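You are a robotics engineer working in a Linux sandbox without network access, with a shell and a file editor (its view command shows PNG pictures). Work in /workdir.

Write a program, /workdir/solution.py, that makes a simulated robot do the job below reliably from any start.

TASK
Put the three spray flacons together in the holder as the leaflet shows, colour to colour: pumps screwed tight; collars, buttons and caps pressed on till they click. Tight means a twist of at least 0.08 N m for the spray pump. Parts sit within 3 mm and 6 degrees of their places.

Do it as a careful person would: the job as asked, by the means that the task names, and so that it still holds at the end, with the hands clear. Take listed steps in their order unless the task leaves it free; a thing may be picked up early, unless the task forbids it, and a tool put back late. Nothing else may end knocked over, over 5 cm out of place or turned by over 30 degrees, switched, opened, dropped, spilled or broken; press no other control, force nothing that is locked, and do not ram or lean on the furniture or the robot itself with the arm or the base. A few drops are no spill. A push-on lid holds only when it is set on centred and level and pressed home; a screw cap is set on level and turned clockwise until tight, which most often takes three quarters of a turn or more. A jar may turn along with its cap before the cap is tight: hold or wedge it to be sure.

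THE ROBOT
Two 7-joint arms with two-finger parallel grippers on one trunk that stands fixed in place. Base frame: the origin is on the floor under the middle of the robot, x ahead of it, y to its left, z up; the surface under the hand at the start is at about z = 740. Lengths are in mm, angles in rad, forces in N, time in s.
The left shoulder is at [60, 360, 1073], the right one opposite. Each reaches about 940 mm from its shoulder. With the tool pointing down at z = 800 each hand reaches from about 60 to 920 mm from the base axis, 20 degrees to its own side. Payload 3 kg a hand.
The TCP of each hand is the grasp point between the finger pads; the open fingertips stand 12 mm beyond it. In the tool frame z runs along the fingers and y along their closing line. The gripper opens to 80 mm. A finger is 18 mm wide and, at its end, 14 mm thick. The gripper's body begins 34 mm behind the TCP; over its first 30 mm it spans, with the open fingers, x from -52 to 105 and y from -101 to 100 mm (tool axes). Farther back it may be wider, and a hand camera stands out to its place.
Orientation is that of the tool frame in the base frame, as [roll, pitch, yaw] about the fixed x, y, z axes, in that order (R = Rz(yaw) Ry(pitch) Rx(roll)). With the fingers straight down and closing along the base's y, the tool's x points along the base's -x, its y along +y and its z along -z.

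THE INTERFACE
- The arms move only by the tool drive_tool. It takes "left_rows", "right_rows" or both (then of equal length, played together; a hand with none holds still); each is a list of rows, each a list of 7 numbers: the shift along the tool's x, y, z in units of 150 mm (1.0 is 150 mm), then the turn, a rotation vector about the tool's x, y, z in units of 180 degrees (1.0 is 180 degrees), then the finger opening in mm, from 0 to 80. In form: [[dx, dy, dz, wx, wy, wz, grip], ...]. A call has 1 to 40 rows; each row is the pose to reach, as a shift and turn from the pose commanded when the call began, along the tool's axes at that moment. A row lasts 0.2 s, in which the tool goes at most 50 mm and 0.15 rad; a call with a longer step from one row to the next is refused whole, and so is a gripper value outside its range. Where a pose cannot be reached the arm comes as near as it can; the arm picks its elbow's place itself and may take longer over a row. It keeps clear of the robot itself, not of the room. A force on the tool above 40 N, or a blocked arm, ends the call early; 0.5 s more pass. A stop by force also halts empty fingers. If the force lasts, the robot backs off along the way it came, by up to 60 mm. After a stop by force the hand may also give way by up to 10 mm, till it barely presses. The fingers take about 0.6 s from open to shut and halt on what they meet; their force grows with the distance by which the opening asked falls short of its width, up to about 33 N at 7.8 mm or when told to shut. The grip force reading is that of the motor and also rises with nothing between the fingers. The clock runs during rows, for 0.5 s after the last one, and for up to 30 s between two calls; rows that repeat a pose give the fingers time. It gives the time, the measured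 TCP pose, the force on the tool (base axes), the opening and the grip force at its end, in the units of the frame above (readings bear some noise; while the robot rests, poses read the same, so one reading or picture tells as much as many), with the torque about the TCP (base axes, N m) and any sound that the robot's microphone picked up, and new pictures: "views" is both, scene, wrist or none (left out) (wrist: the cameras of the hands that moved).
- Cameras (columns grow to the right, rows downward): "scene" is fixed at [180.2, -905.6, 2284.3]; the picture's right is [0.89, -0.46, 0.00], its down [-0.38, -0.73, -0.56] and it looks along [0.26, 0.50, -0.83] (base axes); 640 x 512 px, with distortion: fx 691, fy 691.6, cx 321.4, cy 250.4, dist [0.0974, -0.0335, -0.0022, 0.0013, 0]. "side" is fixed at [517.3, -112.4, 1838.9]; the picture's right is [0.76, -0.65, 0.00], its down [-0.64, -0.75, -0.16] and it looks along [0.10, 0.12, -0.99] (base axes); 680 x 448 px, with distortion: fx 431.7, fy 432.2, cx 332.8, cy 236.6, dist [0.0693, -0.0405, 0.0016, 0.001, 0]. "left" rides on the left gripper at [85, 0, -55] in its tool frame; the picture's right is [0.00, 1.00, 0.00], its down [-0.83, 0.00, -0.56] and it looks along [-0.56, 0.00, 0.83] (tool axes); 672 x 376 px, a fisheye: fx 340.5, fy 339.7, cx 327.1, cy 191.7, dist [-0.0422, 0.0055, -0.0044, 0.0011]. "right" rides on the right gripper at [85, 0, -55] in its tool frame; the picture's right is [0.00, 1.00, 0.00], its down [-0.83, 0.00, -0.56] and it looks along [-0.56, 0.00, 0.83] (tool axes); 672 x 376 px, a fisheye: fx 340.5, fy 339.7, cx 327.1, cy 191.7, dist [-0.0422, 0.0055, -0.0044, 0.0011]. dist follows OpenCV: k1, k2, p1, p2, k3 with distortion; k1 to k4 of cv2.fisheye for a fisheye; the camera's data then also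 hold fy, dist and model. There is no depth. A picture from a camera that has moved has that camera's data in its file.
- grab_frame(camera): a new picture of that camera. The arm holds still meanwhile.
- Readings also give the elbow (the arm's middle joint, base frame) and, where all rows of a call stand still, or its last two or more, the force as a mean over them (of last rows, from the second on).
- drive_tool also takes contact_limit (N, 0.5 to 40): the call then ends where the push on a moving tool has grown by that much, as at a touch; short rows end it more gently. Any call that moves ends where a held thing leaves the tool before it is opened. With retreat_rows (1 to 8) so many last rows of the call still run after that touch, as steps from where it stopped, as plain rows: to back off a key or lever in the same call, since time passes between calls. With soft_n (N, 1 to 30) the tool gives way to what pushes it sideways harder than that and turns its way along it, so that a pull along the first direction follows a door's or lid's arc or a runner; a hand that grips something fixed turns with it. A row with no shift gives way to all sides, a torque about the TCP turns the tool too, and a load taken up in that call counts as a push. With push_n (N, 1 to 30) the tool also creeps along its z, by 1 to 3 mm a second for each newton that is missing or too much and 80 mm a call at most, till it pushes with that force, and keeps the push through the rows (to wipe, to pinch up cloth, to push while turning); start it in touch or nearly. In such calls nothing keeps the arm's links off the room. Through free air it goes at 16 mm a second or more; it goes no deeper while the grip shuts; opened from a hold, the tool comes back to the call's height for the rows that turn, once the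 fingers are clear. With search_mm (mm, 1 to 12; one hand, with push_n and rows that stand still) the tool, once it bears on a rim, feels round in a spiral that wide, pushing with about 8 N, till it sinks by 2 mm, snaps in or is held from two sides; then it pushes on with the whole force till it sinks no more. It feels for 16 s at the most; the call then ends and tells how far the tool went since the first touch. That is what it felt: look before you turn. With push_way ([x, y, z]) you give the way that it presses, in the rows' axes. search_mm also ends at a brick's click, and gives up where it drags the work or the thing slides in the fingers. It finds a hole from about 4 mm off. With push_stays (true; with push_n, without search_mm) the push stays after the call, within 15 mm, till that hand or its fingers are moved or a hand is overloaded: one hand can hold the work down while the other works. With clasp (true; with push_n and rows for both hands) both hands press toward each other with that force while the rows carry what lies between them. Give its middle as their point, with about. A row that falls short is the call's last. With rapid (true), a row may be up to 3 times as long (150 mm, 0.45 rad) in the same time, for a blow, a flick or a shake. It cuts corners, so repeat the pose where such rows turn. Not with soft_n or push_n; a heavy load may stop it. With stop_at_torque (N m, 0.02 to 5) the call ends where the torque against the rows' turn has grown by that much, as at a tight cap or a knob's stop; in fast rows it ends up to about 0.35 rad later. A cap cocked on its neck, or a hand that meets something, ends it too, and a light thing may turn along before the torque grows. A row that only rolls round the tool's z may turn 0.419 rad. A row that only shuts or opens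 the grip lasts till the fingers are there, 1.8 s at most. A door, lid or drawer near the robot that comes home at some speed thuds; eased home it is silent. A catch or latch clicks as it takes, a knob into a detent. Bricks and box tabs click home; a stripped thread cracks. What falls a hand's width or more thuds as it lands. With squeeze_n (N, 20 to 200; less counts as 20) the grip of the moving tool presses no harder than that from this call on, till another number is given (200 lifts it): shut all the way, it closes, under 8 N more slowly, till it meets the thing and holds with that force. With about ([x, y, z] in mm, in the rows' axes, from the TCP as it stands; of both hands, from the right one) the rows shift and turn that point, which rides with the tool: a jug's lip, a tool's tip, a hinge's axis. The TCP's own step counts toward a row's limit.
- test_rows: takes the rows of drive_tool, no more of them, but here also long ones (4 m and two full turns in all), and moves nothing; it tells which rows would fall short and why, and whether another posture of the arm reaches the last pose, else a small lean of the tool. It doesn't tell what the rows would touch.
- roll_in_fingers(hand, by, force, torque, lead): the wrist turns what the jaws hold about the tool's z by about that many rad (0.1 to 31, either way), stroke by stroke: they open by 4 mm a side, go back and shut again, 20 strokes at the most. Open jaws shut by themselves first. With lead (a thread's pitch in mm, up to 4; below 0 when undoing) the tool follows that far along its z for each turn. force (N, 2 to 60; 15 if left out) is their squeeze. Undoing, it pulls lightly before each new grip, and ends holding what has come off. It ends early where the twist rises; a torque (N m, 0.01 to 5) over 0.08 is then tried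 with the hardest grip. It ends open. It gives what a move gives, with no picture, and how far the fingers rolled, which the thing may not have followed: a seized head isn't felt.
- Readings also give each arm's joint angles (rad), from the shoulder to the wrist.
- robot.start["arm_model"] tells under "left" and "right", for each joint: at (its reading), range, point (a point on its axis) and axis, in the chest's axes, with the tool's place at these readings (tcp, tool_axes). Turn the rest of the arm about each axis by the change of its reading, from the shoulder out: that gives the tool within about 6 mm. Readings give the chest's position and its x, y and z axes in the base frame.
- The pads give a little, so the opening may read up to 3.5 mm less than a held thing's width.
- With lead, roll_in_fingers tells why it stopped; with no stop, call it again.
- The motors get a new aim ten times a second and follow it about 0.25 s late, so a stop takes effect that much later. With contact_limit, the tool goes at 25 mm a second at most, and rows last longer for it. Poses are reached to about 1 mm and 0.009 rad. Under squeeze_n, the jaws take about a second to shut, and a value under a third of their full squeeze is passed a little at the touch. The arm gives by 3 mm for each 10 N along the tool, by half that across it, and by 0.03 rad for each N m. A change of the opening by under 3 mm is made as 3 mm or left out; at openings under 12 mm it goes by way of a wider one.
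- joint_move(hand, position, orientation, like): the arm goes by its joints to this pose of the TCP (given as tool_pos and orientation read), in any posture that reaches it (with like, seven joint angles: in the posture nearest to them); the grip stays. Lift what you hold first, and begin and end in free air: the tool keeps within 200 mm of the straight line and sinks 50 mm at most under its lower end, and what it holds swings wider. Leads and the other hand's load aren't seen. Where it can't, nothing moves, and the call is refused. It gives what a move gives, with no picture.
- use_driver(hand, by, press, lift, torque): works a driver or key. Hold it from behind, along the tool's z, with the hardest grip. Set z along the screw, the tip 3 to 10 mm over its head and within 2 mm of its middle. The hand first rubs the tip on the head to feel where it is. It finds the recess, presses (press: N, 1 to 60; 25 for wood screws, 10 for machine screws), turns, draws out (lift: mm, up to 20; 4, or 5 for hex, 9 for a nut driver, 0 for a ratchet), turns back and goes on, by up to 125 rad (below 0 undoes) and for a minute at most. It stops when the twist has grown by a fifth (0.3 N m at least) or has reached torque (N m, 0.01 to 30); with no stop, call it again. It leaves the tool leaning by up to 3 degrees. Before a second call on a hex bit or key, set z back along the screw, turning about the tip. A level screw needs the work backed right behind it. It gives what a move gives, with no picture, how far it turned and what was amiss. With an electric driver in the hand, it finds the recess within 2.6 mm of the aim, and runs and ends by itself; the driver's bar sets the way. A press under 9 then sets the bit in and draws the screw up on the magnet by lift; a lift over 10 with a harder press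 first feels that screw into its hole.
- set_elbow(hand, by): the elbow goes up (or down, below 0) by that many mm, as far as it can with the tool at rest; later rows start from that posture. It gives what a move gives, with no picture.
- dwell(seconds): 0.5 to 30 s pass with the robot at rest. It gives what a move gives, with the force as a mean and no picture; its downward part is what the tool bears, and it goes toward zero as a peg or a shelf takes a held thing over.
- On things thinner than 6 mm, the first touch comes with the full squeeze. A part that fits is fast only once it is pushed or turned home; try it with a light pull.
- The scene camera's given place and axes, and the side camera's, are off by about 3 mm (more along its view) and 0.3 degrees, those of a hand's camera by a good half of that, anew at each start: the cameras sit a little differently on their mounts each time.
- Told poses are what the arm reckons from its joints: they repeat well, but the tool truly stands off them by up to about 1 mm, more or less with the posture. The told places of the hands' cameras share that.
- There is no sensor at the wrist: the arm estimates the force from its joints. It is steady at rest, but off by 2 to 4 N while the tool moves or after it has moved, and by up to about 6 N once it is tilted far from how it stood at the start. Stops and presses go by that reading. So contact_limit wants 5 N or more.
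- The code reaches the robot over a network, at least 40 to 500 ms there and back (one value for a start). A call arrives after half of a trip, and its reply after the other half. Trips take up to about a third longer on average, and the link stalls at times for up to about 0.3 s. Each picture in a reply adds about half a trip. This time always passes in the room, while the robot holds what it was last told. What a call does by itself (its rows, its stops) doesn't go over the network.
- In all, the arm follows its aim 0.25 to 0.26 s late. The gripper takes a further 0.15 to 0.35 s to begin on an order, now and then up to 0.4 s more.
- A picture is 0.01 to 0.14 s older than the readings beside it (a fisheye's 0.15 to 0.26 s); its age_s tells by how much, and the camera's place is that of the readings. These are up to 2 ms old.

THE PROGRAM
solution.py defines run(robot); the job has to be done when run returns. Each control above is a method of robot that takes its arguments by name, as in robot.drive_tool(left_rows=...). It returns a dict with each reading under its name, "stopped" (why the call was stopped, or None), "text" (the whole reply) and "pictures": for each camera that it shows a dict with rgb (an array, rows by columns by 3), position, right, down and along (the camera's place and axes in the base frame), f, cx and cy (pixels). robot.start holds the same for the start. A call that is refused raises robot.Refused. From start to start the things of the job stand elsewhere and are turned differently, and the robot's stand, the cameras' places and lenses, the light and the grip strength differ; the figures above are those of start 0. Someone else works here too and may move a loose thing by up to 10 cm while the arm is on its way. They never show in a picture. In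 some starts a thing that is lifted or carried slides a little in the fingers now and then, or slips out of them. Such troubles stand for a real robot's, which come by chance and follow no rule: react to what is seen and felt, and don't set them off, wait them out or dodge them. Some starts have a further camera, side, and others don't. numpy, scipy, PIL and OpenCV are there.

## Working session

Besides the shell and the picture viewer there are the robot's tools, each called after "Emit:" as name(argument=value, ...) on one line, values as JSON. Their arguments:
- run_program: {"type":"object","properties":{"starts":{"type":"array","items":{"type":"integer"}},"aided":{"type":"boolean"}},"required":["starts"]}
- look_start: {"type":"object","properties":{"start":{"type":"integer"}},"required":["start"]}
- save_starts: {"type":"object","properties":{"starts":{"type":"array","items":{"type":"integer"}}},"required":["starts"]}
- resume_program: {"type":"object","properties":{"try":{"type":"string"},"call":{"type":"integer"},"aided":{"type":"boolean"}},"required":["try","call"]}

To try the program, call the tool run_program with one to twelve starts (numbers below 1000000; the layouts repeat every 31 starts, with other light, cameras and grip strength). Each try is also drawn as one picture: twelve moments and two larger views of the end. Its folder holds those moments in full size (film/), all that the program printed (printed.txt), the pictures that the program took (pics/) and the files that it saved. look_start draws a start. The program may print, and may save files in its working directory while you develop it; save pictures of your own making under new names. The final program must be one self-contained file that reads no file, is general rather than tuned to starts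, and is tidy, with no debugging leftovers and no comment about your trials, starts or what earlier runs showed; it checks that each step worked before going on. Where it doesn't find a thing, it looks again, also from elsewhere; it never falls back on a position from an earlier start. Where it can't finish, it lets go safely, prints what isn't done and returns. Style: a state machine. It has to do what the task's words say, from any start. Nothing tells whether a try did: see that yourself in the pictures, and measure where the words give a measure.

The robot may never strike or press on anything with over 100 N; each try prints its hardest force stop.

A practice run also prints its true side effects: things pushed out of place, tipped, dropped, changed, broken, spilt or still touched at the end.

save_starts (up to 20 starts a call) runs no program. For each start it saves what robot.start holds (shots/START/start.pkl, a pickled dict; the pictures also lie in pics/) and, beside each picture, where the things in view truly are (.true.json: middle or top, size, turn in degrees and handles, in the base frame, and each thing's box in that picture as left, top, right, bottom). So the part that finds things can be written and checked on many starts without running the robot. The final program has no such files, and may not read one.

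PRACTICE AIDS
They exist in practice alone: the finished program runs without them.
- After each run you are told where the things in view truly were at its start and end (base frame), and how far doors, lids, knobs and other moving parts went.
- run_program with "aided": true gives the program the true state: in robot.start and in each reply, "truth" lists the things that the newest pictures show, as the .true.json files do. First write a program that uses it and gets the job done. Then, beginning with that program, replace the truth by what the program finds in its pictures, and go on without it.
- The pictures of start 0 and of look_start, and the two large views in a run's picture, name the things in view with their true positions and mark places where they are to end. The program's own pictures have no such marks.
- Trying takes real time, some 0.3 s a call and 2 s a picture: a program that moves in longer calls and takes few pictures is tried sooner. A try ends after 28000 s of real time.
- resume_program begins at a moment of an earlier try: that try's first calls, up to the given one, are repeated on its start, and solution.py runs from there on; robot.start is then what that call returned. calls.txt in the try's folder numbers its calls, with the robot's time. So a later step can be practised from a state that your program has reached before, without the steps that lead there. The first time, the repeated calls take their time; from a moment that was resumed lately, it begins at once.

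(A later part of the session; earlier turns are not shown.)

```bash
cd /workdir && cat src/40_vision.py src/50_survey.py
```

```text
# ---------------------------------------------------------------- pictures

GLARE = 0.3                         # px


class View:
    """A hand camera's picture, with the camera's place and what of the hand is in the way."""

    def __init__(self, picture, origin, axes, gains=1.0, screens=()):
        self.origin, self.axes, self.screens = origin, axes, screens
        self.focal = np.array([picture['f'], picture['fy']])
        self.middle = np.array([picture['cx'], picture['cy']])
        self.lens = np.r_[picture['dist'][:4][::-1], 1.0]
        self.rgb = (picture['rgb'] * gains).astype(np.float32)
        self.size = np.array(self.rgb.shape[1::-1])
        self.fields = {}

    def pixels(self, points):
        local = (points - self.origin) @ self.axes
        aside = np.linalg.norm(local[..., :2], axis=-1, keepdims=True) + 1e-9
        angle = np.minimum(np.arctan2(aside, local[..., 2:]), 1.4)
        return self.middle + self.focal * local[..., :2] / aside * angle * np.polyval(self.lens, angle ** 2)

    def frames(self, pixels, margin=3):
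        inside = np.all((pixels > margin) & (pixels < self.size - 1 - margin), axis=-1)
        return inside & (np.linalg.norm(pixels - self.middle, axis=-1) < 335 - margin)

    def field(self, colour, faint=False):
        """An image that is higher on things of that colour than round them, by 1 where it is plain."""
        if (colour, faint) not in self.fields:
            smooth = cv2.GaussianBlur(self.rgb, (0, 0), 0.8)
            total = smooth.sum(-1) + 12
            r, g, b = np.moveaxis(smooth, -1, 0) / total
            tint = np.maximum(np.maximum(r, g), b) - np.minimum(np.minimum(r, g), b)
            if colour == 'black':
                image = -np.log(total) / 0.4
            elif colour == 'white':
                image = np.log(total) / 0.3 - tint / 0.2
            elif colour == 'pale':
                image = np.clip((0.07 - tint) / 0.03, 0, 1)
            elif colour == 'grey':
                image = np.clip((0.032 - g + (r + b) / 2) / 0.03, 0, 1)
            else:
                excess = {'red': r - np.maximum(g, b) - np.maximum(g - b, 0), 'green': g - np.maximum(r, b),
                          'blue': b - np.maximum(r, g), 'gold': np.minimum(r, g) - b - 0.04}[colour]
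                image = np.clip(excess / 0.03, -1, 2.5) if faint else np.clip((excess - 0.045) / 0.06, 0, 1)
            self.fields[colour, faint] = image
        return self.fields[colour, faint]

    def shows(self, points, things=(), margin=3):
        return self.frames(self.pixels(points), margin) & ~Screens([*things, *self.screens]).cut(self.origin, points)

    def brightness(self, points, percentile=50):
        return np.log(np.percentile(sample(self.rgb, self.pixels(points)[None]).sum(-1), percentile) + 10)

    def outline(self, thing, solid, spacing=4.0):
        """Points round the silhouette of one of a thing's solids, and their outward normals in the picture."""
        corners = thing.placed(solid.corners)
        nearest = solid.middle + np.clip(thing.local(self.origin) - solid.middle, -solid.half, solid.half)
        rays, toward = unit(corners - self.origin), unit(thing.placed(nearest) - self.origin)
        across = unit(np.cross(self.axes[:, 1], toward))
        flat = rays @ np.c_[across, np.cross(toward, across)] / np.maximum(rays @ toward, 1e-3)[:, None]
        hull = cv2.convexHull(np.float32(1000 * flat), returnPoints=False)[:, 0]
        hull = np.r_[hull, hull[0]]
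        run = np.r_[0, np.cumsum(np.linalg.norm(np.diff(rays[hull], axis=0), axis=1))] * self.focal[0] + 1e-9
        count = int(np.clip(run[-1] / spacing, 20, 140))
        marks = (np.arange(count) + 0.5) * run[-1] / count + np.array([[0.0], [-0.7], [0.7]])
        points = np.stack([np.interp(marks % run[-1], run, column) for column in corners[hull].T], -1)
        before, after = self.pixels(points[1:])
        return points[0], unit(after - before)[:, ::-1] * [1, -1]

    def unhidden(self, things):
        """An image that is 1 where neither the hand nor these things cover the picture."""
        mask = np.zeros(self.rgb.shape[:2], np.uint8)
        for thing, solid in solids_of([*self.screens, *things]):
            cv2.fillPoly(mask, [np.int32(np.round(self.pixels(self.outline(thing, solid)[0])))], 1)
        return np.float32(1 - cv2.dilate(mask, np.ones((5, 5), np.uint8)))

    def edges(self, pixels, normals, colour, reach, clear):
        """How far out along each normal the colour ends, and how plainly. On a clear thing it may be faint."""
        steps = np.arange(-reach - 2, reach + 2.01, 0.5)
        spots = pixels[:, None] + steps[:, None] * normals[:, None]
        beside = normals[:, None, ::-1] * [1, -1]
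        rgb = sum(sample(self.rgb, spots + side * beside) for side in (-1, 0, 1))
        slope = np.linalg.norm(rgb[:, 6:-2] - rgb[:, 2:-6], axis=-1)
        level = sample(self.field(colour), spots)
        contrast = level[:, :-8] - level[:, 8:]
        if colour == 'white':       # in shade it may be darker than what is behind it
            contrast = np.maximum(contrast, -0.8 * contrast * sample(self.field('pale'), spots[:, :-8]))
        if clear:
            level = sample(self.field(colour, faint=True), spots)
            contrast = np.maximum(contrast, level[:, :-8] - level[:, 8:])
        contrast = np.clip(contrast, 0, 1)
        steps, each = steps[4:-4], np.arange(len(pixels))
        merit = np.sqrt(slope) * contrast * np.exp(-0.5 * (steps / reach) ** 2)
        best = np.clip(merit.argmax(1), 1, len(steps) - 2)
        for _ in range(2):
            best = np.clip(best + slope[each[:, None], best[:, None] + [-1, 0, 1]].argmax(1) - 1, 1, len(steps) - 2)
        low, peak, high = (slope[each, best + k] for k in (-1, 0, 1))
        nudge = np.clip((high - low) / np.maximum(2 * peak - low - high, 1e-3) / 2, -1, 1)
        return steps[best] + nudge / 2, contrast[each, best]


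def sample(image, pixels):
    pixels = np.float32(pixels)
    return cv2.remap(image, pixels[..., 0], pixels[..., 1], cv2.INTER_LINEAR, borderMode=cv2.BORDER_REPLICATE)


class Screens:
    """The solids of some things, set out for asking which lines of sight they cut."""

    def __init__(self, things):
        pairs = solids_of(things)
        self.middles = np.reshape([thing.placed(solid.middle) for thing, solid in pairs], (-1, 3))
        self.axes = np.reshape([thing.axes for thing, _ in pairs], (-1, 3, 3))
        self.halves = np.reshape([solid.half for _, solid in pairs], (-1, 1, 3))
        self.round = np.array([solid.round for _, solid in pairs], bool)[:, None]

    def cut(self, origin, points, beyond=-1.5):
        """Whether a solid lies on the line from the origin to each point, or that far beyond it."""
        start = (origin - self.middles)[:, None] @ self.axes
        way = unit(points - origin) @ self.axes + 1e-9
        ends = np.sort(np.stack([(side * self.halves - start) / way for side in (-1, 1)]), axis=0)
        enter, leave = ends[0].max(-1), ends[1].min(-1)
        slope = dot(way[..., :2], way[..., :2])
        nearest = -dot(start[..., :2], way[..., :2]) / slope
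        slack = nearest ** 2 - (dot(start[..., :2], start[..., :2]) - self.halves[..., 0] ** 2) / slope
        chord = np.sign(slack) * np.sqrt(np.abs(slack))
        enter = np.where(self.round, np.maximum(enter, nearest - chord), enter)
        leave = np.where(self.round, np.minimum(leave, nearest + chord), leave)
        return np.any((enter < leave) & (leave > 0) & (enter < np.linalg.norm(points - origin, axis=1) + beyond), axis=0)


def visible_outlines(thing, view, screens):
    """For each painted solid of a thing: the solid, its colour, and the points and normals of what shows of its outline."""
    itself = Screens([thing])
    for solid in filter(lambda solid: solid.paint, thing.solids):
        points, normals = view.outline(thing, solid)
        beyond = [[-np.inf if other is solid else np.inf if other.paint == solid.paint else -1.5] for other in thing.solids]
        seen = view.frames(view.pixels(points)) & ~screens.cut(view.origin, points) & ~itself.cut(view.origin, points, beyond)
        if seen.any():
            yield solid, thing.colour if solid.paint == 'own' else solid.paint, points[seen], normals[seen]


def outline_gaps(thing, view, screens, reach):
    """Along the thing's visible outline: the points, px per mm across it, the gaps to the edges seen, their weights."""
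    found = [np.zeros((0, 8))]
    for solid, colour, points, normals in visible_outlines(thing, view, screens):
        pixels = view.pixels(points)
        gaps, weights = view.edges(pixels, normals, colour, reach, solid.clear)
        rates = dot(view.pixels(points[:, None] + np.eye(3) / 10) - pixels[:, None], normals[:, None]) * 10
        found.append(np.c_[points, rates, gaps, weights])
    return np.vstack(found)


def roughly_placed(guesses, views, others):
    """The guess, shifted by up to about its own width, whose outline best parts its colour from the rest of the views."""
    screens, step = [Screens([*others, *view.screens]) for view in views], min(guesses[0].solids[0].size) / 5
    shifts, placed = step * grid(range(-5, 6), range(-5, 6), [0]), []
    for thing in guesses:
        contrasts = [np.zeros((len(shifts), 5))]
        for view, screen in zip(views, screens):
            for solid, colour, points, normals in visible_outlines(thing, view, screen):
                pixels = view.pixels(points[::2] + shifts[:, None])
                reach = min(step, solid.half.min()) * view.focal[0] / np.linalg.norm(thing.centre - view.origin)
                inside, outside = (sample(view.field(colour), pixels + side * reach * normals[::2]) for side in (-1, 1))
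                contrasts.append(np.clip(inside - outside, 0, 1))
        scores = np.hstack(contrasts).mean(1)
        placed.append(replace(thing, centre=thing.centre + shifts[scores.argmax()], score=scores.max()))
    return max(placed, key=lambda thing: thing.score)


def fitted(thing, views, play, others=(), reaches=(8, 4, 2, 2), frame=np.eye(3)):
    """The thing, shifted and turned until its outline lies on the edges in the views.

    play tells how far off it may be: three shifts and three turns, in the axes of frame.
    A seventh unknown takes up the glare that makes a whole outline look wider or narrower.
    """
    screens = [Screens([*others, *view.screens]) for view in views]
    play, total = np.r_[play, GLARE], np.zeros(7)
    for reach in reaches:
        found = np.vstack([outline_gaps(thing, view, screen, reach) for view, screen in zip(views, screens)])
        if len(found) < 8:
            return replace(thing, score=0.0)
        points, rates, gaps, weights = found[:, :3], found[:, 3:6], found[:, 6] - total[6] * GLARE, found[:, 7]
        effect = np.c_[rates @ frame, np.cross(points - thing.centre, rates) @ frame, np.ones(len(gaps))] * play
        step = np.zeros(7)
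        for tolerance in reach * np.array([0.8, 0.5, 0.35, 0.3]):
            trust = weights / (1 + ((gaps - effect @ step) / tolerance) ** 2) ** 2 / tolerance ** 2 / 4
            step = np.linalg.solve(effect.T * trust @ effect + np.eye(7), effect.T * trust @ gaps - total)
        total += step
        thing = replace(thing, centre=thing.centre + frame @ (step * play)[:3],
                        axes=turn(frame @ (step * play)[3:6]) @ thing.axes)
    return replace(thing, score=np.mean(weights * np.exp(-((gaps - effect @ step) / 1.5) ** 2)))


def measured_in_hand(held, views):
    """A part held upright, in the tool's frame, as the hand's camera shows it. It may have slid down or swung."""
    seen = fitted(held, views, [0.8, 0.3, 0.8, 0.005, 0.04, 0.005], reaches=(6, 3, 2, 2))
    if seen.score < 0.6 or np.linalg.norm(seen.centre - held.centre) > 1.8:
        plumb = turn([0, np.arctan2(held.axis[0], held.axis[2]), 0])
        guesses = [replace(held, centre=swing @ held.centre - slide * plumb[:, 2], axes=swing @ held.axes)
                   for slide in (0, 5, 10) for swing in turn(grid([0], (-0.5, -0.25, 0, 0.25, 0.5), [0]))]
        slid = max((fitted(guess, views[:1], [1.5, 0.3, 4, 0.005, 0.15, 0.005], (), (12, 6, 3, 2), plumb) for guess in guesses),
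                   key=lambda thing: thing.score - 0.3 * np.linalg.norm(thing.axis - held.axis))
        slid = fitted(slid, views, [0.8, 0.3, 0.8, 0.005, 0.04, 0.005], reaches=(3, 2, 2))
        seen = slid if slid.score > seen.score + 0.1 else seen
    if seen.score < 0.25:
        raise Trouble(f'the {held} does not lie in the fingers as it should')
    return seen


def mouth_evidence(thing, views, others):
    """Above 0 if the views show the part's dark open end where its axes say, below 0 if at the other end."""
    mouth, (radius, _, half) = KINDS[thing.name].mouth / 2, thing.solids[0].half
    evidence = 0.0
    for view, end in product(views, (-1, 1)):
        sight = thing.local(view.origin) - end * half * UP
        facing, rim = end * unit(sight)[2], thing.placed(ring((radius + mouth) / 2, end * half))
        if facing > 0.3 and view.shows(rim, others).all():
            hole = thing.placed(np.vstack([ring(share * mouth, end * half) for share in (0.6, 0.8)]))
            inside = view.brightness(hole, 50 if mouth > 5 else 30)     # a small hole need not fill the spot
            depth = view.brightness(rim) - inside - 0.2
            if abs(thing.axis[2]) < 0.7:
                side = ring(radius, 0.0)
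                depth = (depth + view.brightness(thing.placed(side[side @ sight > 0])) - inside - 1.2) / 2
            evidence -= end * np.clip(depth, -0.5, 0.5) * (facing - 0.25) * (150 / np.linalg.norm(sight)) ** 2
    return evidence


@dataclass
class Shot:
    """A picture as it came, and the hand's readings at the time."""
    picture: dict
    place: np.ndarray
    axes: np.ndarray
    width: float
    load: tuple = ()

    def camera_axes(self):
        """In the tool's frame."""
        return self.axes.T @ np.array([self.picture[key] for key in ('right', 'down', 'along')]).T


class Eye:
    """A hand camera. Its true seat and its colour cast are found from the open fingers in its pictures."""

    def __init__(self, shots):
        self.offset = np.mean([shot.picture['position'] - shot.place - shot.axes @ CAMERA for shot in shots], axis=0)
        told = Rotation.from_matrix([shot.camera_axes() for shot in shots]).mean().as_matrix()
        views = [View(shot.picture, CAMERA, told) for shot in shots]
        pads = Thing('pads', 'black', OPEN_PADS, np.zeros(3), np.eye(3))
        pads = fitted(pads, views, [3, 3, 3, 0.003, 0.003, 0.003], reaches=(16, 10, 6, 3, 2))
        if pads.score < 0.3:
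            raise Trouble('a hand camera does not show its fingers')
        self.origin, self.twist, self.axes = pads.local(CAMERA), pads.axes.T, pads.axes.T @ told
        flanks = pads.placed(FINGER_FLANKS)
        grey = np.median([sample(view.rgb, view.pixels(flanks)[None]) for view in views], axis=(0, 1, 2))
        self.gains = grey.mean() / grey

    def view(self, shot):
        """The shot in the base frame."""
        hand = Thing('hand', '', [*fingers(shot.width), PALM], shot.place, shot.axes)
        origin = shot.picture['position'] - self.offset + shot.axes @ (self.origin - CAMERA)
        return View(shot.picture, origin, shot.axes @ self.twist @ shot.camera_axes(), self.gains, [hand, *shot.load])

    def close_view(self, shot):
        """The shot in the tool's frame, for what the hand holds."""
        hand = Thing('hand', '', [*fingers(shot.width), PALM], np.zeros(3), np.eye(3))
        return View(shot.picture, self.origin, self.axes, self.gains, [hand])
# ---------------------------------------------------------------- finding things

CELL = 2.5
MAP_X, MAP_Y = np.arange(380, 1120, CELL), np.arange(-760, 760, CELL)


class Overhead:
    """Maps of the table from above, each the mean over several views of one colour at one height."""

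    def __init__(self, views):
        self.views, self.pixels = views, {}

    def map(self, colour, height, hidden=(), blank=None):
        if height not in self.pixels:
            points = grid(MAP_X, MAP_Y, [height]).reshape(len(MAP_X), len(MAP_Y), 3)
            self.pixels[height] = [(np.float32(pixels), view.frames(pixels))
                                   for view in self.views for pixels in [view.pixels(points)]]
        total, count = 0, 0
        for view, (pixels, framed) in zip(self.views, self.pixels[height]):
            seen = framed * sample(view.unhidden(hidden), pixels)
            total, count = total + seen * sample(view.field(colour), pixels), count + seen
        mean = total / (count + 1e-6)
        return np.float32(np.where(count > 1.5, mean, np.median(mean[count > 1.5]) if blank is None else blank))


def footprints(things, shape, corner, cell, margin=0.0):
    """A map of how high the things reach over the table, each widened by the margin."""
    heights = np.zeros(shape, np.float32)
    blocks = [thing.placed(solid.corners) for thing, solid in solids_of(things)]
    for block in sorted(blocks, key=lambda block: block[:, 2].max()):
        hull = cv2.convexHull(np.int32((block[:, :2] - corner)[:, ::-1] / cell * 16))
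        top = float(block[:, 2].max() - TABLE)
        cv2.fillConvexPoly(heights, hull, top, shift=4)
        if margin:
            cv2.polylines(heights, [hull], True, top, int(round(2 * margin / cell)), shift=4)
    return heights


def covered(things, margin=0.0):
    return footprints(things, (len(MAP_X), len(MAP_Y)), (MAP_X[0], MAP_Y[0]), CELL, margin) > 0


def cell(point):
    return np.abs(MAP_X - point[0]).argmin(), np.abs(MAP_Y - point[1]).argmin()


def peaks(image, count, apart):
    """The highest points of a map, some way apart, as (x, y, value)."""
    image, found = image.copy(), []
    for _ in range(count):
        i, j = np.unravel_index(image.argmax(), image.shape)
        found.append((MAP_X[i], MAP_Y[j], image[i, j]))
        cv2.circle(image, (int(j), int(i)), int(apart / CELL), float(image.min()), -1)
    return found


def best_matches(layers, yaws, count=1):
    """The best places for a pattern, as (x, y, yaw, value).

    A layer is a map and some solids: the map should be high under them and low round them.
    """
    totals = np.zeros((len(yaws), len(MAP_X), len(MAP_Y)), np.float32)
    for total, yaw in zip(totals, yaws):
        for image, solids in layers:
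            pattern = standing('', '', solids, 0, 0, yaw)
            half = int(np.abs(pattern.corners()[:, :2]).max() / CELL) + 8
            inside, near = (footprints([pattern], (2 * half + 1,) * 2, -half * CELL, CELL, margin) > 0 for margin in (0, 15))
            near &= ~inside
            total += cv2.filter2D(image, -1, inside / inside.sum() - near / near.sum()) / len(layers)
    return [(x, y, yaws[totals[:, MAP_X == x, MAP_Y == y].argmax()], value) for x, y, value in peaks(totals.max(0), count, 200)]


def nearest(views, point, count=4):
    """The views that show a point best."""
    ranges = [np.linalg.norm(view.origin - point) + 1e3 * ~view.shows(point[None], margin=12)[0] for view in views]
    return [views[k] for k in np.argsort(ranges)[:count]]


def find_furniture(overhead):
    """What stays put (the leaflet, the trays and, last, the rack), and a map of where parts may lie."""
    grey = overhead.map('grey', TABLE + 6, blank=0.5)
    green = cv2.morphologyEx(np.uint8(grey < 0.3), cv2.MORPH_OPEN, np.ones((5, 5), np.uint8))
    patches = cv2.findContours(green, cv2.RETR_EXTERNAL, cv2.CHAIN_APPROX_SIMPLE)[0]
    if not patches:
        raise Trouble('the table is not to be seen')
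    largest = max(map(cv2.contourArea, patches))
    rim = cv2.convexHull(np.vstack([patch for patch in patches if cv2.contourArea(patch) >= largest / 3]))
    table = cv2.fillConvexPoly(np.zeros_like(green), rim, 1) > 0

    front = cv2.filter2D(grey * table, -1, np.r_[-np.ones(8), 0, np.ones(8)][:, None] / 8)
    (x, y, yaw, value), = best_matches([(np.maximum(front, 0), [box(10, 424, 0, 1)])], np.arange(-40, 41, 2) * DEG)
    if value < 0.3:
        raise Trouble('the leaflet is not to be seen')
    leaflet = standing('leaflet', '', LEAFLET, x, y, yaw)
    table = (cv2.erode(np.uint8(table), np.ones((13, 13), np.uint8), borderValue=0) > 0) & ~covered([leaflet])

    trays = []
    for x, y, yaw, value in best_matches([(grey * table, TRAY)], np.arange(-90, 90, 5) * DEG, 2):
        if value > 0.4:
            tray = standing('tray', 'grey', [box(280, 260, 0, 9, paint='own')], x, y, yaw)
            trays.append(replace(fitted(tray, overhead.views, [5, 5, 0, 0, 0, 0.05]), solids=TRAY))
    heads = blobs(overhead.map('white', TABLE + 75), 20) * covered(trays)
    holes = [box(10, 10, 0, 1, at=(x, 0)) for x in RACK_HOLES]
    (x, y, yaw, value), = best_matches([(heads, holes)], np.arange(0, 180, 2) * DEG)
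    if value < 0.15:
        raise Trouble('the rack of pumps is not to be seen')
    return [leaflet, *trays, standing('rack', '', RACK, x, y, yaw)], table


def blobs(image, size):
    return cv2.GaussianBlur(image, (0, 0), size / 4 / CELL) - cv2.GaussianBlur(image, (0, 0), size / CELL)
```

```bash
cd /workdir && cat src/55_world.py src/60_planning.py
```

```text
# ---------------------------------------------------------------- what is known of the table

MAP_HEIGHTS = {'flacon': (66, 30), 'pump': (14, 76), 'collar': (13,), 'button': (10,), 'cap': (20,)}
SURELY, PLAINLY, BARELY = 0.72, 0.5, 0.36       # scores from which a thing counts as seen
UPRIGHT = 0.12                      # the evidence that it takes to believe that a part stands on its head


class World:
    """The furniture, the holder with what is mounted in it, and the loose parts."""

    def __init__(self):
        self.furniture, self.table, self.holder = [], None, None
        self.mounted = {pocket: [] for pocket in COLOURS}
        self.loose = []

    def pocket(self, pocket):
        """The point on the table under its middle."""
        return self.holder.placed(np.r_[POCKETS[pocket], 0])

    def stack(self, pocket):
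        """What is mounted in one pocket, as one thing with its origin on the table."""
        solids = [replace(solid, middle=solid.middle + (KINDS[name].seat - TABLE) * UP,
                          paint=solid.paint and colour_of(name, pocket))
                  for name in self.mounted[pocket] for solid in KINDS[name].solids if solid.middle[2] >= 0]
        return Thing('stack', pocket, solids, self.pocket(pocket), self.holder.axes)

    def next_part(self, pocket, base=None):
        """The part that a pocket takes next, in its place there."""
        name, base = list(KINDS)[len(self.mounted[pocket])], base or self.stack(pocket)
        return part(name, colour_of(name, pocket), base.centre + (KINDS[name].seat - TABLE) * UP, base.axes)

    def due(self, without):
        """The pockets that take a part at the earliest step of the leaflet that is not done."""
        counts = {pocket: len(self.mounted[pocket]) for pocket in COLOURS if pocket not in without}
        return [pocket for pocket, count in counts.items() if count == min(counts.values()) < len(KINDS)]

    def fixed(self):
        return [*self.furniture, self.holder, *map(self.stack, COLOURS)] if self.holder else self.furniture

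    def things(self, without=None):
        return [*self.fixed(), *(thing for thing in self.loose if thing is not without)]

    def support(self, x, y):
        """The height of whatever a loose part would rest on there."""
        return TABLE + float(footprints([*self.furniture, self.holder], (1, 1), (x, y), 1.0)[0, 0])

    def settled(self, thing):
        """A loose part, put at the very height at which it has to rest if it was seen close to that."""
        rested = resting(thing.name, thing.colour, *thing.centre[:2], thing.axes, self.support(*thing.centre[:2]))
        return replace(thing, centre=rested.centre) if abs(rested.centre[2] - thing.centre[2]) < 5 else thing

    def missing(self):
        """The parts, as (name, colour), that are neither mounted nor known to lie anywhere."""
        due = [(name, colour_of(name, pocket)) for name in KINDS for pocket in COLOURS if name not in self.mounted[pocket]]
        for thing in self.loose:
            due.remove((thing.name, thing.colour))
        return due

    def swap(self, old, new=None):
        self.loose = [thing for thing in self.loose if thing is not old] + [new] * bool(new)

    def fit_holder(self, holder, views, play=5.0):
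        """The holder, placed by its own outline and by the flacons in it."""
        flacons = [replace(solid, middle=solid.middle + np.r_[POCKETS[pocket], 0])
                   for pocket in COLOURS if self.mounted[pocket] for solid in self.stack(pocket).solids[:1]]
        whole = fitted(replace(holder, solids=HOLDER + flacons), views, [play, play, 1, 0, 0, play / 100], self.loose)
        return replace(whole, solids=HOLDER)

    def find_holder(self, overhead):
        layers = [(overhead.map(pocket, TABLE + 68), [box(46, 30, 0, 1, at=POCKETS[pocket])]) if self.mounted[pocket]
                  else (overhead.map(pocket, TABLE + 26), [PATCHES[pocket]]) for pocket in COLOURS]
        matches = best_matches([(image * self.table, solids) for image, solids in layers], np.arange(0, 360, 5) * DEG, 2)
        guesses = [standing('holder', '', HOLDER, x, y, yaw) for x, y, yaw, _ in matches] + [self.holder] * bool(self.holder)
        guesses = [self.fit_holder(guess, nearest(overhead.views, guess.centre)) for guess in guesses]
        best = max(guesses, key=lambda guess: guess.score)
        if best.score < BARELY:
            raise Trouble('the holder is not to be seen')
        self.holder = best

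    def fit_part(self, guess, views, known=None, play=4.0, reaches=(6, 3, 2)):
        """The part fitted to the views, and turned end for end if they say so."""
        others = self.things(known)
        thing = fitted(guess, views, [play, play, play, 0.06, 0.06, 0.25], others, reaches)
        if not KINDS[thing.name].mouth:
            other = thing if thing.axis[2] > 0.7 else fitted(end_for_end(thing), views, [1, 1, 1, 0.15, 0.15, 0.06], others)
            return max(thing, other, key=lambda thing: thing.score)
        before = known.certainty * np.round(known.axis @ thing.axis) if known else 0.0
        evidence = (before or UPRIGHT * np.round(thing.axis[2])) + mouth_evidence(thing, views, others)
        return replace(end_for_end(thing) if evidence < 0 else thing, certainty=abs(evidence))

    def find_part(self, name, colour, x, y, views, known=None):
        """The part, in whichever attitude best explains what the views show near a place."""
        support = self.support(x, y)
        views, others = nearest(views, np.array([x, y, support + 10])), self.things(known)
        guesses = [roughly_placed([resting(name, colour, x, y, axes, support) for axes in turns], views[:3], others)
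                   for turns in attitudes(name, 16)]
        return max((self.fit_part(guess, views, known, reaches=(8, 4, 2, 2)) for guess in guesses), key=lambda thing: thing.score)

    def find_again(self, known, views, *guesses):
        """A known part, measured anew where it was and where it may have gone; None if it is not there."""
        best = max((self.fit_part(guess, views, known, reaches=(10, 6, 3, 2, 2)) for guess in (known, *guesses)),
                   key=lambda thing: thing.score)
        if best.score < 0.6 or known.name == 'button':
            other = self.find_part(known.name, known.colour, *known.centre[:2], views, known)
            best = max(best, other, key=lambda thing: thing.score)
        return squared(best) if best.score > BARELY else None

    def likely_places(self, name, colour):
        """Such a part in the rack or on a stack, where the maps would not show it."""
        places = [self.next_part(pocket) for pocket in COLOURS if len(self.mounted[pocket]) < len(KINDS)]
        places = [replace(place, centre=place.centre + KINDS[name].perch * UP) for place in places
                  if (place.name, place.colour) == (name, colour)]
        rack = self.furniture[-1]
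        holes = [rack.placed(np.array([x, 0, RACK[0].size[2]])) for x in RACK_HOLES if name == 'pump']
        return places + [resting(name, colour, x, y, np.eye(3), z) for x, y, z in holes]

    def candidates(self, name, colour, overhead):
        for place in self.likely_places(name, colour):
            yield self.fit_part(place, nearest(overhead.views, place.centre), play=3.0)
        alike = [thing for thing in self.things() if thing.colour == colour or thing.name == 'holder']
        size = min(KINDS[name].solids[0].size[:2])
        for height in MAP_HEIGHTS[name]:
            for x, y, _ in peaks(blobs(overhead.map(colour, TABLE + height, alike), size) * self.table, 5, max(size, 15)):
                thing = self.find_part(name, colour, x, y, overhead.views)
                beneath = TABLE + footprints(self.things(), (1, 1), thing.centre[:2], 1.0)[0, 0]
                if self.table[cell(thing.centre)] and beneath < thing.centre[2]:
                    yield thing

    def find_missing(self, overhead):
        for sought in sorted(dict.fromkeys(self.missing()), key=lambda sought: -KINDS[sought[0]].solids[0].size[0]):
            def take(thing):
                apart = all(np.linalg.norm(thing.centre - other.centre) > 10 for other in self.loose)
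                if apart and sought in self.missing():
                    self.loose.append(squared(thing))

            doubtful = []
            for thing in self.candidates(*sought, overhead):
                if thing.score > (PLAINLY if thing.name == 'pump' else SURELY):
                    take(thing)
                elif thing.score > BARELY:
                    doubtful.append(thing)
                if sought not in self.missing():
                    break
            for thing in sorted(doubtful, key=lambda thing: -thing.score):
                take(thing)

    def update(self, views):
        """Bring everything up to date from views of the whole table."""
        overhead = Overhead(views)
        if not self.furniture:
            self.furniture, self.table = find_furniture(overhead)
        self.find_holder(overhead)
        again = [self.fit_part(thing, nearest(views, thing.centre), thing, 2.0) for thing in self.loose]
        self.loose = [squared(thing) for thing in again if thing.score > PLAINLY]
        self.find_missing(overhead)
# ---------------------------------------------------------------- planning

JAW_PLAY = 9.0                      # how much wider than a part the jaws open round it
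MAX_TILT = 64 * DEG
REGRIP = 4.0                        # what a further carry costs
DROP = 2.5                          # how far over the table the fingers may have to let a part go
LOW_TILTS = -42 * DEG, 26 * DEG     # the tilts between which the hand clears the table with a small part on it
CLOSE, NEAR, WIDE = 1.5, 6.0, 16.0  # the margins by which things are widened in the relief


def skin(solids, spacing):
    """Points on those faces of the hand's boxes that can look down."""
    points = []
    for solid in solids:
        xs, ys, zs = (np.linspace(-half, half, int(np.ceil(2 * half / spacing)) + 1) for half in solid.half)
        points.append(np.vstack([grid(xs, ys, zs[-1:]), grid(xs[[0, -1]], ys, zs[:-1])]) + solid.middle)
    return np.vstack(points)


BODY_POINTS = np.vstack([skin([replace(solid, size=(*solid.size[:2], 36), middle=solid.middle + (solid.half[2] - 18) * UP)
                               for solid in HAND_BODY[:3]], 12), skin(HAND_BODY[3:], 42)])
WRIST_POINTS = np.vstack([ring(70, -30, 10), ring(40, -65, 6), -75 * UP])
FINGERTIPS = grid((-9, 9), [0], [12])


def finger_points(opening):
    solids = fingers(opening)
    return np.vstack([skin(solids[:2], 5), skin(solids[2:], 11)])


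class Relief:
    """How high the things stand over the table, for asking how near a hand comes to them from above."""
    CORNER, SHAPE = np.array([200, -1000]), np.array([1100, 2000])

    def __init__(self, things):
        self.maps = {margin: TABLE + footprints(things, self.SHAPE, self.CORNER, 1.0, margin) for margin in (CLOSE, NEAR, WIDE)}
        self.top = max(thing.corners()[:, 2].max() for thing in things if thing.solids and thing.name != 'leaflet')

    def heights(self, margin, x, y):
        rows, columns = (np.clip(np.int32(value + 0.5 - corner), 0, size - 1)
                         for value, corner, size in zip((x, y), self.CORNER, self.SHAPE))
        return self.maps[margin][rows, columns]

    def gaps(self, poses, points, *margins):
        """For each margin and pose, the least height of these points of the hand over what is under them."""
        gaps, points = [np.zeros((len(margins), 0))], np.float32(points.T)
        for start in range(0, len(poses), 300):
            some = poses[start:start + 300]
            x, y, z = np.moveaxis(np.float32(tool_axes(some)) @ points + np.float32(some[:, :3, None]), 1, 0)
            gaps.append([(z - self.heights(margin, x, y)).min(1) for margin in margins])
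        return np.hstack(gaps)

    def wrist_gaps(self, arm, poses):
        x, y, z = (arm.posture(poses)[0][:, None] + WRIST_POINTS).T
        return (z - self.heights(WIDE, x, y)).min(0)

    def crowding(self, arm, poses, width, slack=0.0):
        """0 where the hand has plenty of room to grip a part that wide, more where it has little, infinite where it has none."""
        costs = np.full(len(poses), np.inf)
        close, near = self.gaps(poses, np.vstack([finger_points(width + JAW_PLAY), skin(fingers(width + 2.5)[:2], 9)]), CLOSE, NEAR)
        fits = close > 0.6 - slack
        body, wide = self.gaps(poses[fits], BODY_POINTS, NEAR, WIDE)
        cost = 0.6 * np.clip(1 - near[fits] / 2, 0, 1) + 0.5 * np.clip(1 - wide / 12, 0, 2)
        costs[fits] = np.where((body > 3 - slack) & (self.wrist_gaps(arm, poses[fits]) > 5), cost, np.inf)
        return costs

    def headroom(self, arm, poses, load):
        """How far the hand and its load are over everything round them."""
        points = np.vstack([finger_points(arm.width), BODY_POINTS, load])
        return np.minimum(self.gaps(poses, points, WIDE)[0], self.wrist_gaps(arm, poses))

    def raised(self, arm, pose, load, room=6.0):
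        """The pose, lifted as far as is needed to have that headroom."""
        return shifted(pose, max(room - self.headroom(arm, pose[None], load)[0], 0) * UP)

    def route(self, arm, goal, load):
        """Poses that lead up, across and down to the goal. A long way goes over the height of every part."""
        start, goal = arm.pose, arm.unwound(goal)
        far = np.linalg.norm(goal[:2] - start[:2]) > 100
        lowest = np.vstack([FINGERTIPS, grid((-54, 104), [0], [-38]), load])
        across = between(start, goal)
        share = np.linspace(0, 1, len(across))
        inward = -np.sin(np.pi * share)[:, None] ** 2 * heading(bearing(across[:, :3] - arm.shoulder))
        for rise, bow, haste in product(range(0, 240, 8), (0, 70), (1, 3, 9)):
            level = shifted(across, bow * inward)
            level[:, 2], level[:, 4] = max(start[2], goal[2]) + rise, start[4] * (1 - share) ** haste + goal[4] * share ** haste
            level = arm.drawn_in(densely(level))
            if not np.isfinite(arm.strain(level[1:], leeway=0.16)).all():
                continue
            if far and (level[:, 2:3] + tool_axes(level)[:, 2] @ lowest.T).min() < self.top + 10:
                continue
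            if self.headroom(arm, level, load).min() > 5:
                return np.vstack([level, goal])
        raise Trouble(f'the {arm.name} hand finds no free way')


@dataclass
class Grips:
    """Ways to hold a part: the tool's axes and place in the part's frame, the part's width, and how poor the hold is."""
    axes: np.ndarray
    places: np.ndarray
    widths: np.ndarray
    costs: np.ndarray

    def __getitem__(self, which):
        return Grips(self.axes[which], self.places[which], self.widths[which], self.costs[which])


def grip_costs(kind, axes, places):
    """A hold is good if much of the part's side lies on the pads, and infinite if next to none does."""
< truncated lines 266-270 >
...5) - overlap, 0) / 3) ** 2 + (np.linalg.norm(places[:, :2], axis=1) / 6) ** 2
    return np.where((overlap > 4) & (rear > -27), costs, np.inf)


def neck_grips():
    """The last resort for a flacon in a tight spot: from all round on its neck, with the fingers just clear of its shoulder."""
    body, neck = KINDS['flacon'].solids
    axes = tool_axes(grid([0], range(0, 180, 30), range(-90, 91, 10)) @ np.eye(5)[2:] * DEG)
    heights = body.half[2] + 0.7 - (axes[:, 2] @ finger_points(0).T).min(1)
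    return axes, heights[:, None] * UP, np.full(len(axes), neck.size[0]), np.full(len(axes), 7.0)


@cache
def grips_for(name):
    """Grips across the part at every tilt; and, for one that lies in a tight spot, along it or askew."""
    kind = KINDS[name]
    solid, half = kind.solids[0], kind.solids[0].half[2]
    if solid.round:
        skews = {'pump': (-30, -15, 15, 30), 'cap': (-72, -18, 18, 72, 90)}.get(name, (-60, -30, 30, 60, 90))
        tilts = np.add.outer((-90, 90), (-39, -21, 0, 21, 39)).ravel()
        twists = [(turn([skew * DEG, 0, 0]), 1.0 if skew == 90 else 4.0, tilts) for skew in skews]
    else:
        twists = [(turn(90 * DEG * UP), 1.0, range(-180, 180, 6))]
    sets, heights = [neck_grips()] * (name == 'flacon'), np.arange(0, half + 4, half / 5)
    for twist, extra, tilts in [(np.eye(3), 0.0, range(-180, 180, 6)), *twists]:
        depth, width, _ = np.ptp(solid.corners @ twist, axis=0)
        for axes in tool_axes(np.array(tilts)[:, None] * DEG * np.eye(5)[4]):
            clear = max(np.max(FINGERTIPS @ axes[0] * np.sign(axes[0, 2])) + 0.7 - depth / 2, 0) * -np.sign(axes[0, 2])
            places = grid(np.union1d(np.arange(-9, 10, 3), clear), [0], np.union1d(-heights, heights))
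            costs = grip_costs(kind, axes, places)
            count = np.sum(costs < 6)
            sets.append((np.tile(twist @ axes, (count, 1, 1)), places[costs < 6] @ twist.T,
                         np.full(count, width), costs[costs < 6] + extra))
    return Grips(*map(np.concatenate, zip(*sets)))


def stances(arm, relief, thing, grips, slack=0.0, lean=0.0):
    """For each grip and each like turn of the part about its axis: the hand's pose, and how awkward that is.

    With slack the hand may go nearer to its limits. With lean the part may be that far off its attitude, and fall into it.
    """
    count = 24 if thing.solids[0].round else 2
    frames = thing.axes @ turn(np.arange(count)[:, None] * 2 * np.pi / count * UP)
    level, down = (grips.axes[:, :, k] @ frames[:, 2].T for k in (1, 2))
    grip, spin = np.nonzero((np.abs(level) < 0.12) & (down < -np.cos(MAX_TILT + slack / 10)))
    axes, arms = frames[spin] @ grips.axes[grip], grips.places[grip, None] @ grips.axes[grip]
    found = tool_pose(np.zeros((len(axes), 3)), axes)
    excess = np.clip(found[:, 4:] - np.clip(found[:, 4:], *LOW_TILTS), -lean, lean)
    found[:, 4:] -= excess
    found[:, :3] = thing.centre + dot(tool_axes(found), arms) + np.abs(excess) * thing.solids[0].half.max() * UP
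    poses, costs = np.zeros((*level.shape, 5)), np.full(level.shape, np.inf)
    poses[grip, spin] = found
    costs[grip, spin] = arm.strain(found, slack / 10) + (found[:, 4] / (50 * DEG)) ** 2 + np.abs(excess[:, 0]) / (8 * DEG)
    for width in np.unique(grips.widths):
        some = np.isfinite(costs) & (grips.widths == width)[:, None]
        costs[some] += relief.crowding(arm, poses[some], width, 1.5 * slack)
    return poses, costs


def best_stances(arms, relief, thing, grips, bias=None, **options):
    """For each arm and grip, the least awkward pose and its cost."""
    poses, costs = map(np.array, zip(*(stances(arm, relief, thing, grips, **options) for arm in arms)))
    costs = costs + bias(poses) if bias else costs
    best = costs.argmin(-1)[..., None]
    return np.take_along_axis(poses, best[..., None], 2)[:, :, 0], np.take_along_axis(costs, best, 2)[..., 0]


def benches(world, thing):
    """The part as it could be put down on free spots that both arms reach, to be taken up in a better way."""
    heights = footprints(world.things(thing), world.table.shape, (MAP_X[0], MAP_Y[0]), CELL)
    flat = world.table & (heights < 7) & (cv2.morphologyEx(heights, cv2.MORPH_GRADIENT, np.ones((3, 3))) == 0)
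    room, from_tall = (cv2.distanceTransform(np.uint8(mask), cv2.DIST_L2, 5) * CELL for mask in (flat, heights < 22))
    reach = np.hypot(MAP_X[:, None] - 60, np.abs(MAP_Y) + 360)
    merit = np.minimum(room, 50) + np.minimum(from_tall, 130) - np.maximum(reach - 700, 0) / 5
    needed = 62 if thing.name == 'pump' else 36 if thing.name == 'flacon' else 27
    spots = [(x, y) for x, y, value in peaks(np.float32(np.where(room > needed, merit, -1e3)), 3, 110) if value > -1e3]
    upright, *lying = attitudes(thing.name, 40)
    ways = lying if thing.name == 'pump' else [upright] if thing.axis[2] > 0.9 else [upright, *lying]
    ways += [upright * [1, -1, -1]] * int(thing.axis[2] < -0.9)
    return [resting(thing.name, thing.colour, x, y, axes, world.support(x, y))
            for x, y in spots for turns in ways for axes in turns]


def shortlist(spots, grips, costs):
    """The grips worth trying at a bench: of each tilt, the best for each two places between which the part may go."""
    tips = grips.places[:, None] + FINGERTIPS @ grips.axes.transpose(0, 2, 1)
    for up, drop in product({tuple(spot.axes[2].round(3)) for spot in spots}, (0, DROP)):
        ups = up * np.array([[1, 1, 1], [-1, -1, 1]])
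        floor = (spots[0].solids[0].corners @ ups[0]).min() - drop
        fits = ((tips @ ups.T).min(1) > floor + 0.65) & (grips.axes[..., 2] @ ups.T < -np.cos(MAX_TILT))
        costs = [*costs, np.where(fits.any(1), 0, np.inf)]
    chosen = []
    for total in (grips.costs + a + b for a, b in combinations(costs, 2)):
        order = np.argsort(total)[:np.isfinite(total).sum()]
        chosen.extend(order[np.unique(grips.axes[order], axis=0, return_index=True)[1]])
    return np.unique(np.int32(chosen))


@dataclass
class Move:
    """One carry: which arm takes the part how, and where it puts it."""
    arm: Arm
    thing: Thing
    pick: np.ndarray
    width: float
    goal: Thing
    place: np.ndarray
    seat: Thing                     # where the part is to end; None if it is only in the way
    cost: float


def plan_move(arms, world, thing, seat, like=None):
    """The first carry on the easiest way of a part to its seat, close to a former plan if one is given; or None."""
    def bias(poses):
        change = (wrap(poses[..., 3] - like.pick[3]) / (60 * DEG)) ** 2 + ((poses[..., 4] - like.pick[4]) / (30 * DEG)) ** 2
        return np.where([[[arm is like.arm]] for arm in arms], np.minimum(change, 1.5), 1.5)

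    relief, grips, settled = Relief(world.things(thing)), grips_for(thing.name), world.settled(thing)
    picks, pick_costs = best_stances(arms, relief, settled, grips, like and bias)
    if not np.isfinite(pick_costs.min()):
        return None
    goals = [seat] if seat else []
    ends = [best_stances(arms, relief, replace(goal, centre=goal.centre - KINDS[goal.name].creep * UP), grips) for goal in goals]
    totals = np.array([costs for _, costs in ends]).reshape(-1, *pick_costs.shape) + grips.costs
    if (pick_costs + totals).min(initial=np.inf) > REGRIP + 1.5:
        spots = [spot for spot in benches(world, thing) if seat or np.linalg.norm(spot.centre - thing.centre) > 100]
        few = shortlist(spots, grips, [*pick_costs, *totals.reshape(-1, len(grips.costs))])
        grips, picks, pick_costs = grips[few], picks[:, few], pick_costs[:, few]
        lean = 18 * DEG if KINDS[thing.name].mouth else 0.0
        ends = [(poses[:, few], costs[:, few]) for poses, costs in ends]
        ends += [best_stances(arms, relief, replace(spot, centre=spot.centre + DROP * UP), grips, lean=lean) for spot in spots]
        totals = arrivals = np.reshape([costs for _, costs in ends], (-1, *pick_costs.shape)) + grips.costs
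        if seat and spots:
            departures = np.array([best_stances(arms, relief, spot, grips)[1] for spot in spots])
            onward = np.full(len(spots), np.inf)
            for _ in range(4):
                totals = arrivals + np.r_[0, onward][:, None, None]
                onward = (departures + totals.min(0)).min((1, 2)) + REGRIP
        goals += spots
    totals = totals + pick_costs
    if not np.isfinite(totals.min(initial=np.inf)):
        return None
    end, arm, grip = np.unravel_index(totals.argmin(), totals.shape)
    sag = np.clip(thing.centre - settled.centre, -1.5, 1.5)     # an arm stands a little off its told height
    return Move(arms[arm], replace(thing, centre=settled.centre + sag), shifted(picks[arm, grip], sag),
                grips.widths[grip], goals[end], ends[end][0][arm, grip], seat, totals.min())


def blockers(arms, world, thing):
    """The loose parts that are in the way of the grip by which a part would otherwise be taken."""
    grips = grips_for(thing.name)
    poses, costs = best_stances(arms, Relief(world.fixed()), world.settled(thing), grips)
    arm, grip = np.unravel_index((costs + grips.costs).argmin(), costs.shape)
    return [other for other in world.loose if other is not thing and np.isfinite(costs.min()) and not np.isfinite(
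        Relief([other]).crowding(arms[arm], poses[arm, grip][None], grips.widths[grip])[0])]


def shoves(arms, relief, thing, way, marks):
    """For each mark that a part is shoved to along a bearing: the cost, the arm and the ends of the easiest stroke."""
    itself, body = Relief([thing]), thing.corners()
    height = min(thing.centre[2] - 3, body[:, 2].min() + 7)
    best = [(np.inf, None, None, None)] * len(marks)
    for arm, quarter, tilt in product(arms, range(4), np.array([-40, -20, 0, 14, 27]) * DEG):
        pose = np.r_[thing.centre[:2], height, way + quarter * 90 * DEG, tilt]
        tips = FINGERTIPS @ tool_axes(pose).T
        line = shifted(pose, np.arange(-90, 90, 3)[:, None] * heading(way) - (tips[tips[:, 2].argmin()] if tilt else -12 * UP))
        touch = (itself.gaps(line, finger_points(0), CLOSE)[0] < 0).argmax()
        line = line[max(touch - 3, 0):]
        costs = np.maximum.accumulate(arm.strain(line) + relief.crowding(arm, line, -5)) + (tilt / (40 * DEG)) ** 2
        for k, last in enumerate(np.minimum(3 + marks // 3, len(line) - 1)):
            if costs[last] < best[k][0]:
                best[k] = costs[last], arm, line[0], line[last]
    return best


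def plan_nudge(arms, world, thing):
    """An arm and the two ends of a stroke with which its shut fingers shove a part to where it can be taken; or None."""
    relief, grips, thing = Relief(world.things(thing)), grips_for(thing.name), world.settled(thing)
    marks, body, options = np.array([18, 36, 66]), thing.corners(), []
    for way in np.arange(0, 360, 15) * DEG:
        rolls = thing.solids[0].round * np.abs(np.cross(thing.axis, heading(way))[2])
        for mark, (cost, *stroke) in zip(marks, shoves(arms, relief, thing, way, marks)):
            x, y, _ = (body + np.arange(6, mark + 6, 3)[:, None, None] * heading(way)).T
            if np.isfinite(cost) and relief.heights(CLOSE, x, y).max() < body[:, 2].min() + 5:
                picks = best_stances(arms, relief, replace(thing, centre=thing.centre + mark * heading(way)), grips)[1]
                cost += 2 * rolls + mark / 60 - np.log(np.sum(np.exp(-(picks + grips.costs) / 3)) + 1e-9)
                options += [(cost, stroke)] * bool(np.isfinite(picks).any())
    return min(options, key=lambda option: option[0])[1] if options else None


def plan_stroke(arms, relief, pump):
    """The arm and the poses of the longest easy clockwise stroke on a seated pump."""
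    grips = grips_for('pump')
    grips = grips[(grips.places[:, 0] == 0) & (grips.costs < 3)]
    strokes = []
    for arm in arms:
        poses, costs = stances(arm, relief, pump, grips)
        costs = costs + 0.5 * (np.abs(poses[..., 4]) > DEG)     # an upright hand may turn faster
        for steps in (12, 9, 6, 4, 3):
            worst = np.max([np.roll(costs, step, axis=1) for step in range(steps + 1)], axis=0) + grips.costs[:, None]
            grip, spin = np.unravel_index(worst.argmin(), worst.shape)
            strokes.append((worst.min() + 12 / steps, arm, poses[grip, spin], steps * 15 * DEG))
    cost, arm, start, angle = min(strokes, key=lambda stroke: stroke[0])
    if not np.isfinite(cost):
        raise Trouble('no hand can turn the pump')
    return arm, start, angle


def push_opening(thing):
    """The opening at which both fingertips rest on a part's top, clear of a pump's stem."""
    return min(thing.solids[0].size[1] - 8, 16)


def plan_push(arms, world, thing, at_hand):
    """An arm and a pose in which its fingertips rest on top of a part."""
    others = [other for other in world.things() if np.linalg.norm(other.centre[:2] - thing.centre[:2]) > 20]
    tilts = np.arange(-30, 31, 6) * DEG
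    top = thing.solids[0].half[2] + 12 * np.cos(tilts) + 9 * np.abs(np.sin(tilts))
    aside = 12 * np.sin(tilts) - 9 * np.sign(tilts) * np.cos(tilts) * (np.abs(tilts) > 0.01)
    grips = Grips(tool_axes(tilts[:, None] * np.eye(5)[4]), np.c_[-aside, 0 * top, top],
                  np.full(len(tilts), push_opening(thing)), (tilts / (20 * DEG)) ** 2)
    poses, costs = best_stances(arms, Relief(others), thing, grips)
    costs = costs + grips.costs + [[2.0 * (arm is not at_hand)] for arm in arms]
    arm, grip = np.unravel_index(costs.argmin(), costs.shape)
    if not np.isfinite(costs.min()):
        raise Trouble(f'no hand can reach the top of the {thing}')
    return arms[arm], poses[arm, grip]


def plan_inspection(arms, world, thing, end):
    """An arm and a pose from which its camera looks into that end of a lying part, or else into the other."""
    others = world.things(thing)
    relief, options = Relief(world.things()), []
    ends, aside, rise, distance = np.array(list(product((end, -end), np.arange(-50, 51, 25) * DEG,
                                                        np.arange(30, 61, 10) * DEG, (140, 180, 230)))).T
    poses = np.zeros((len(ends), 5))
    poses[:, 3], poses[:, 4] = bearing(-ends[:, None] * thing.axis) + aside, 56 * DEG - rise
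    cameras = thing.centre + distance[:, None] * (np.sin(rise)[:, None] * UP - np.cos(rise)[:, None] * heading(poses[:, 3]))
    poses[:, :3] = cameras - tool_axes(poses) @ CAMERA
    merit = (np.cos(aside) * np.cos(rise) - 0.25) * (150 / distance) * np.where(ends == end, 1, 0.6)
    merit[Screens(others).cut(thing.centre + 2 * UP, cameras)] = 0
    for arm in arms:
        free = relief.headroom(arm, poses, np.zeros((0, 3))) > 8
        values = np.where(free, merit - 0.08 * arm.strain(poses) - 0.05 * (arm.side * thing.centre[1] < 0), -np.inf)
        options.append((values.max(), arm, poses[values.argmax()]))
    value, arm, pose = max(options, key=lambda option: option[0])
    if not np.isfinite(value):
        raise Trouble(f'no camera can look into the {thing}')
    return arm, pose
```

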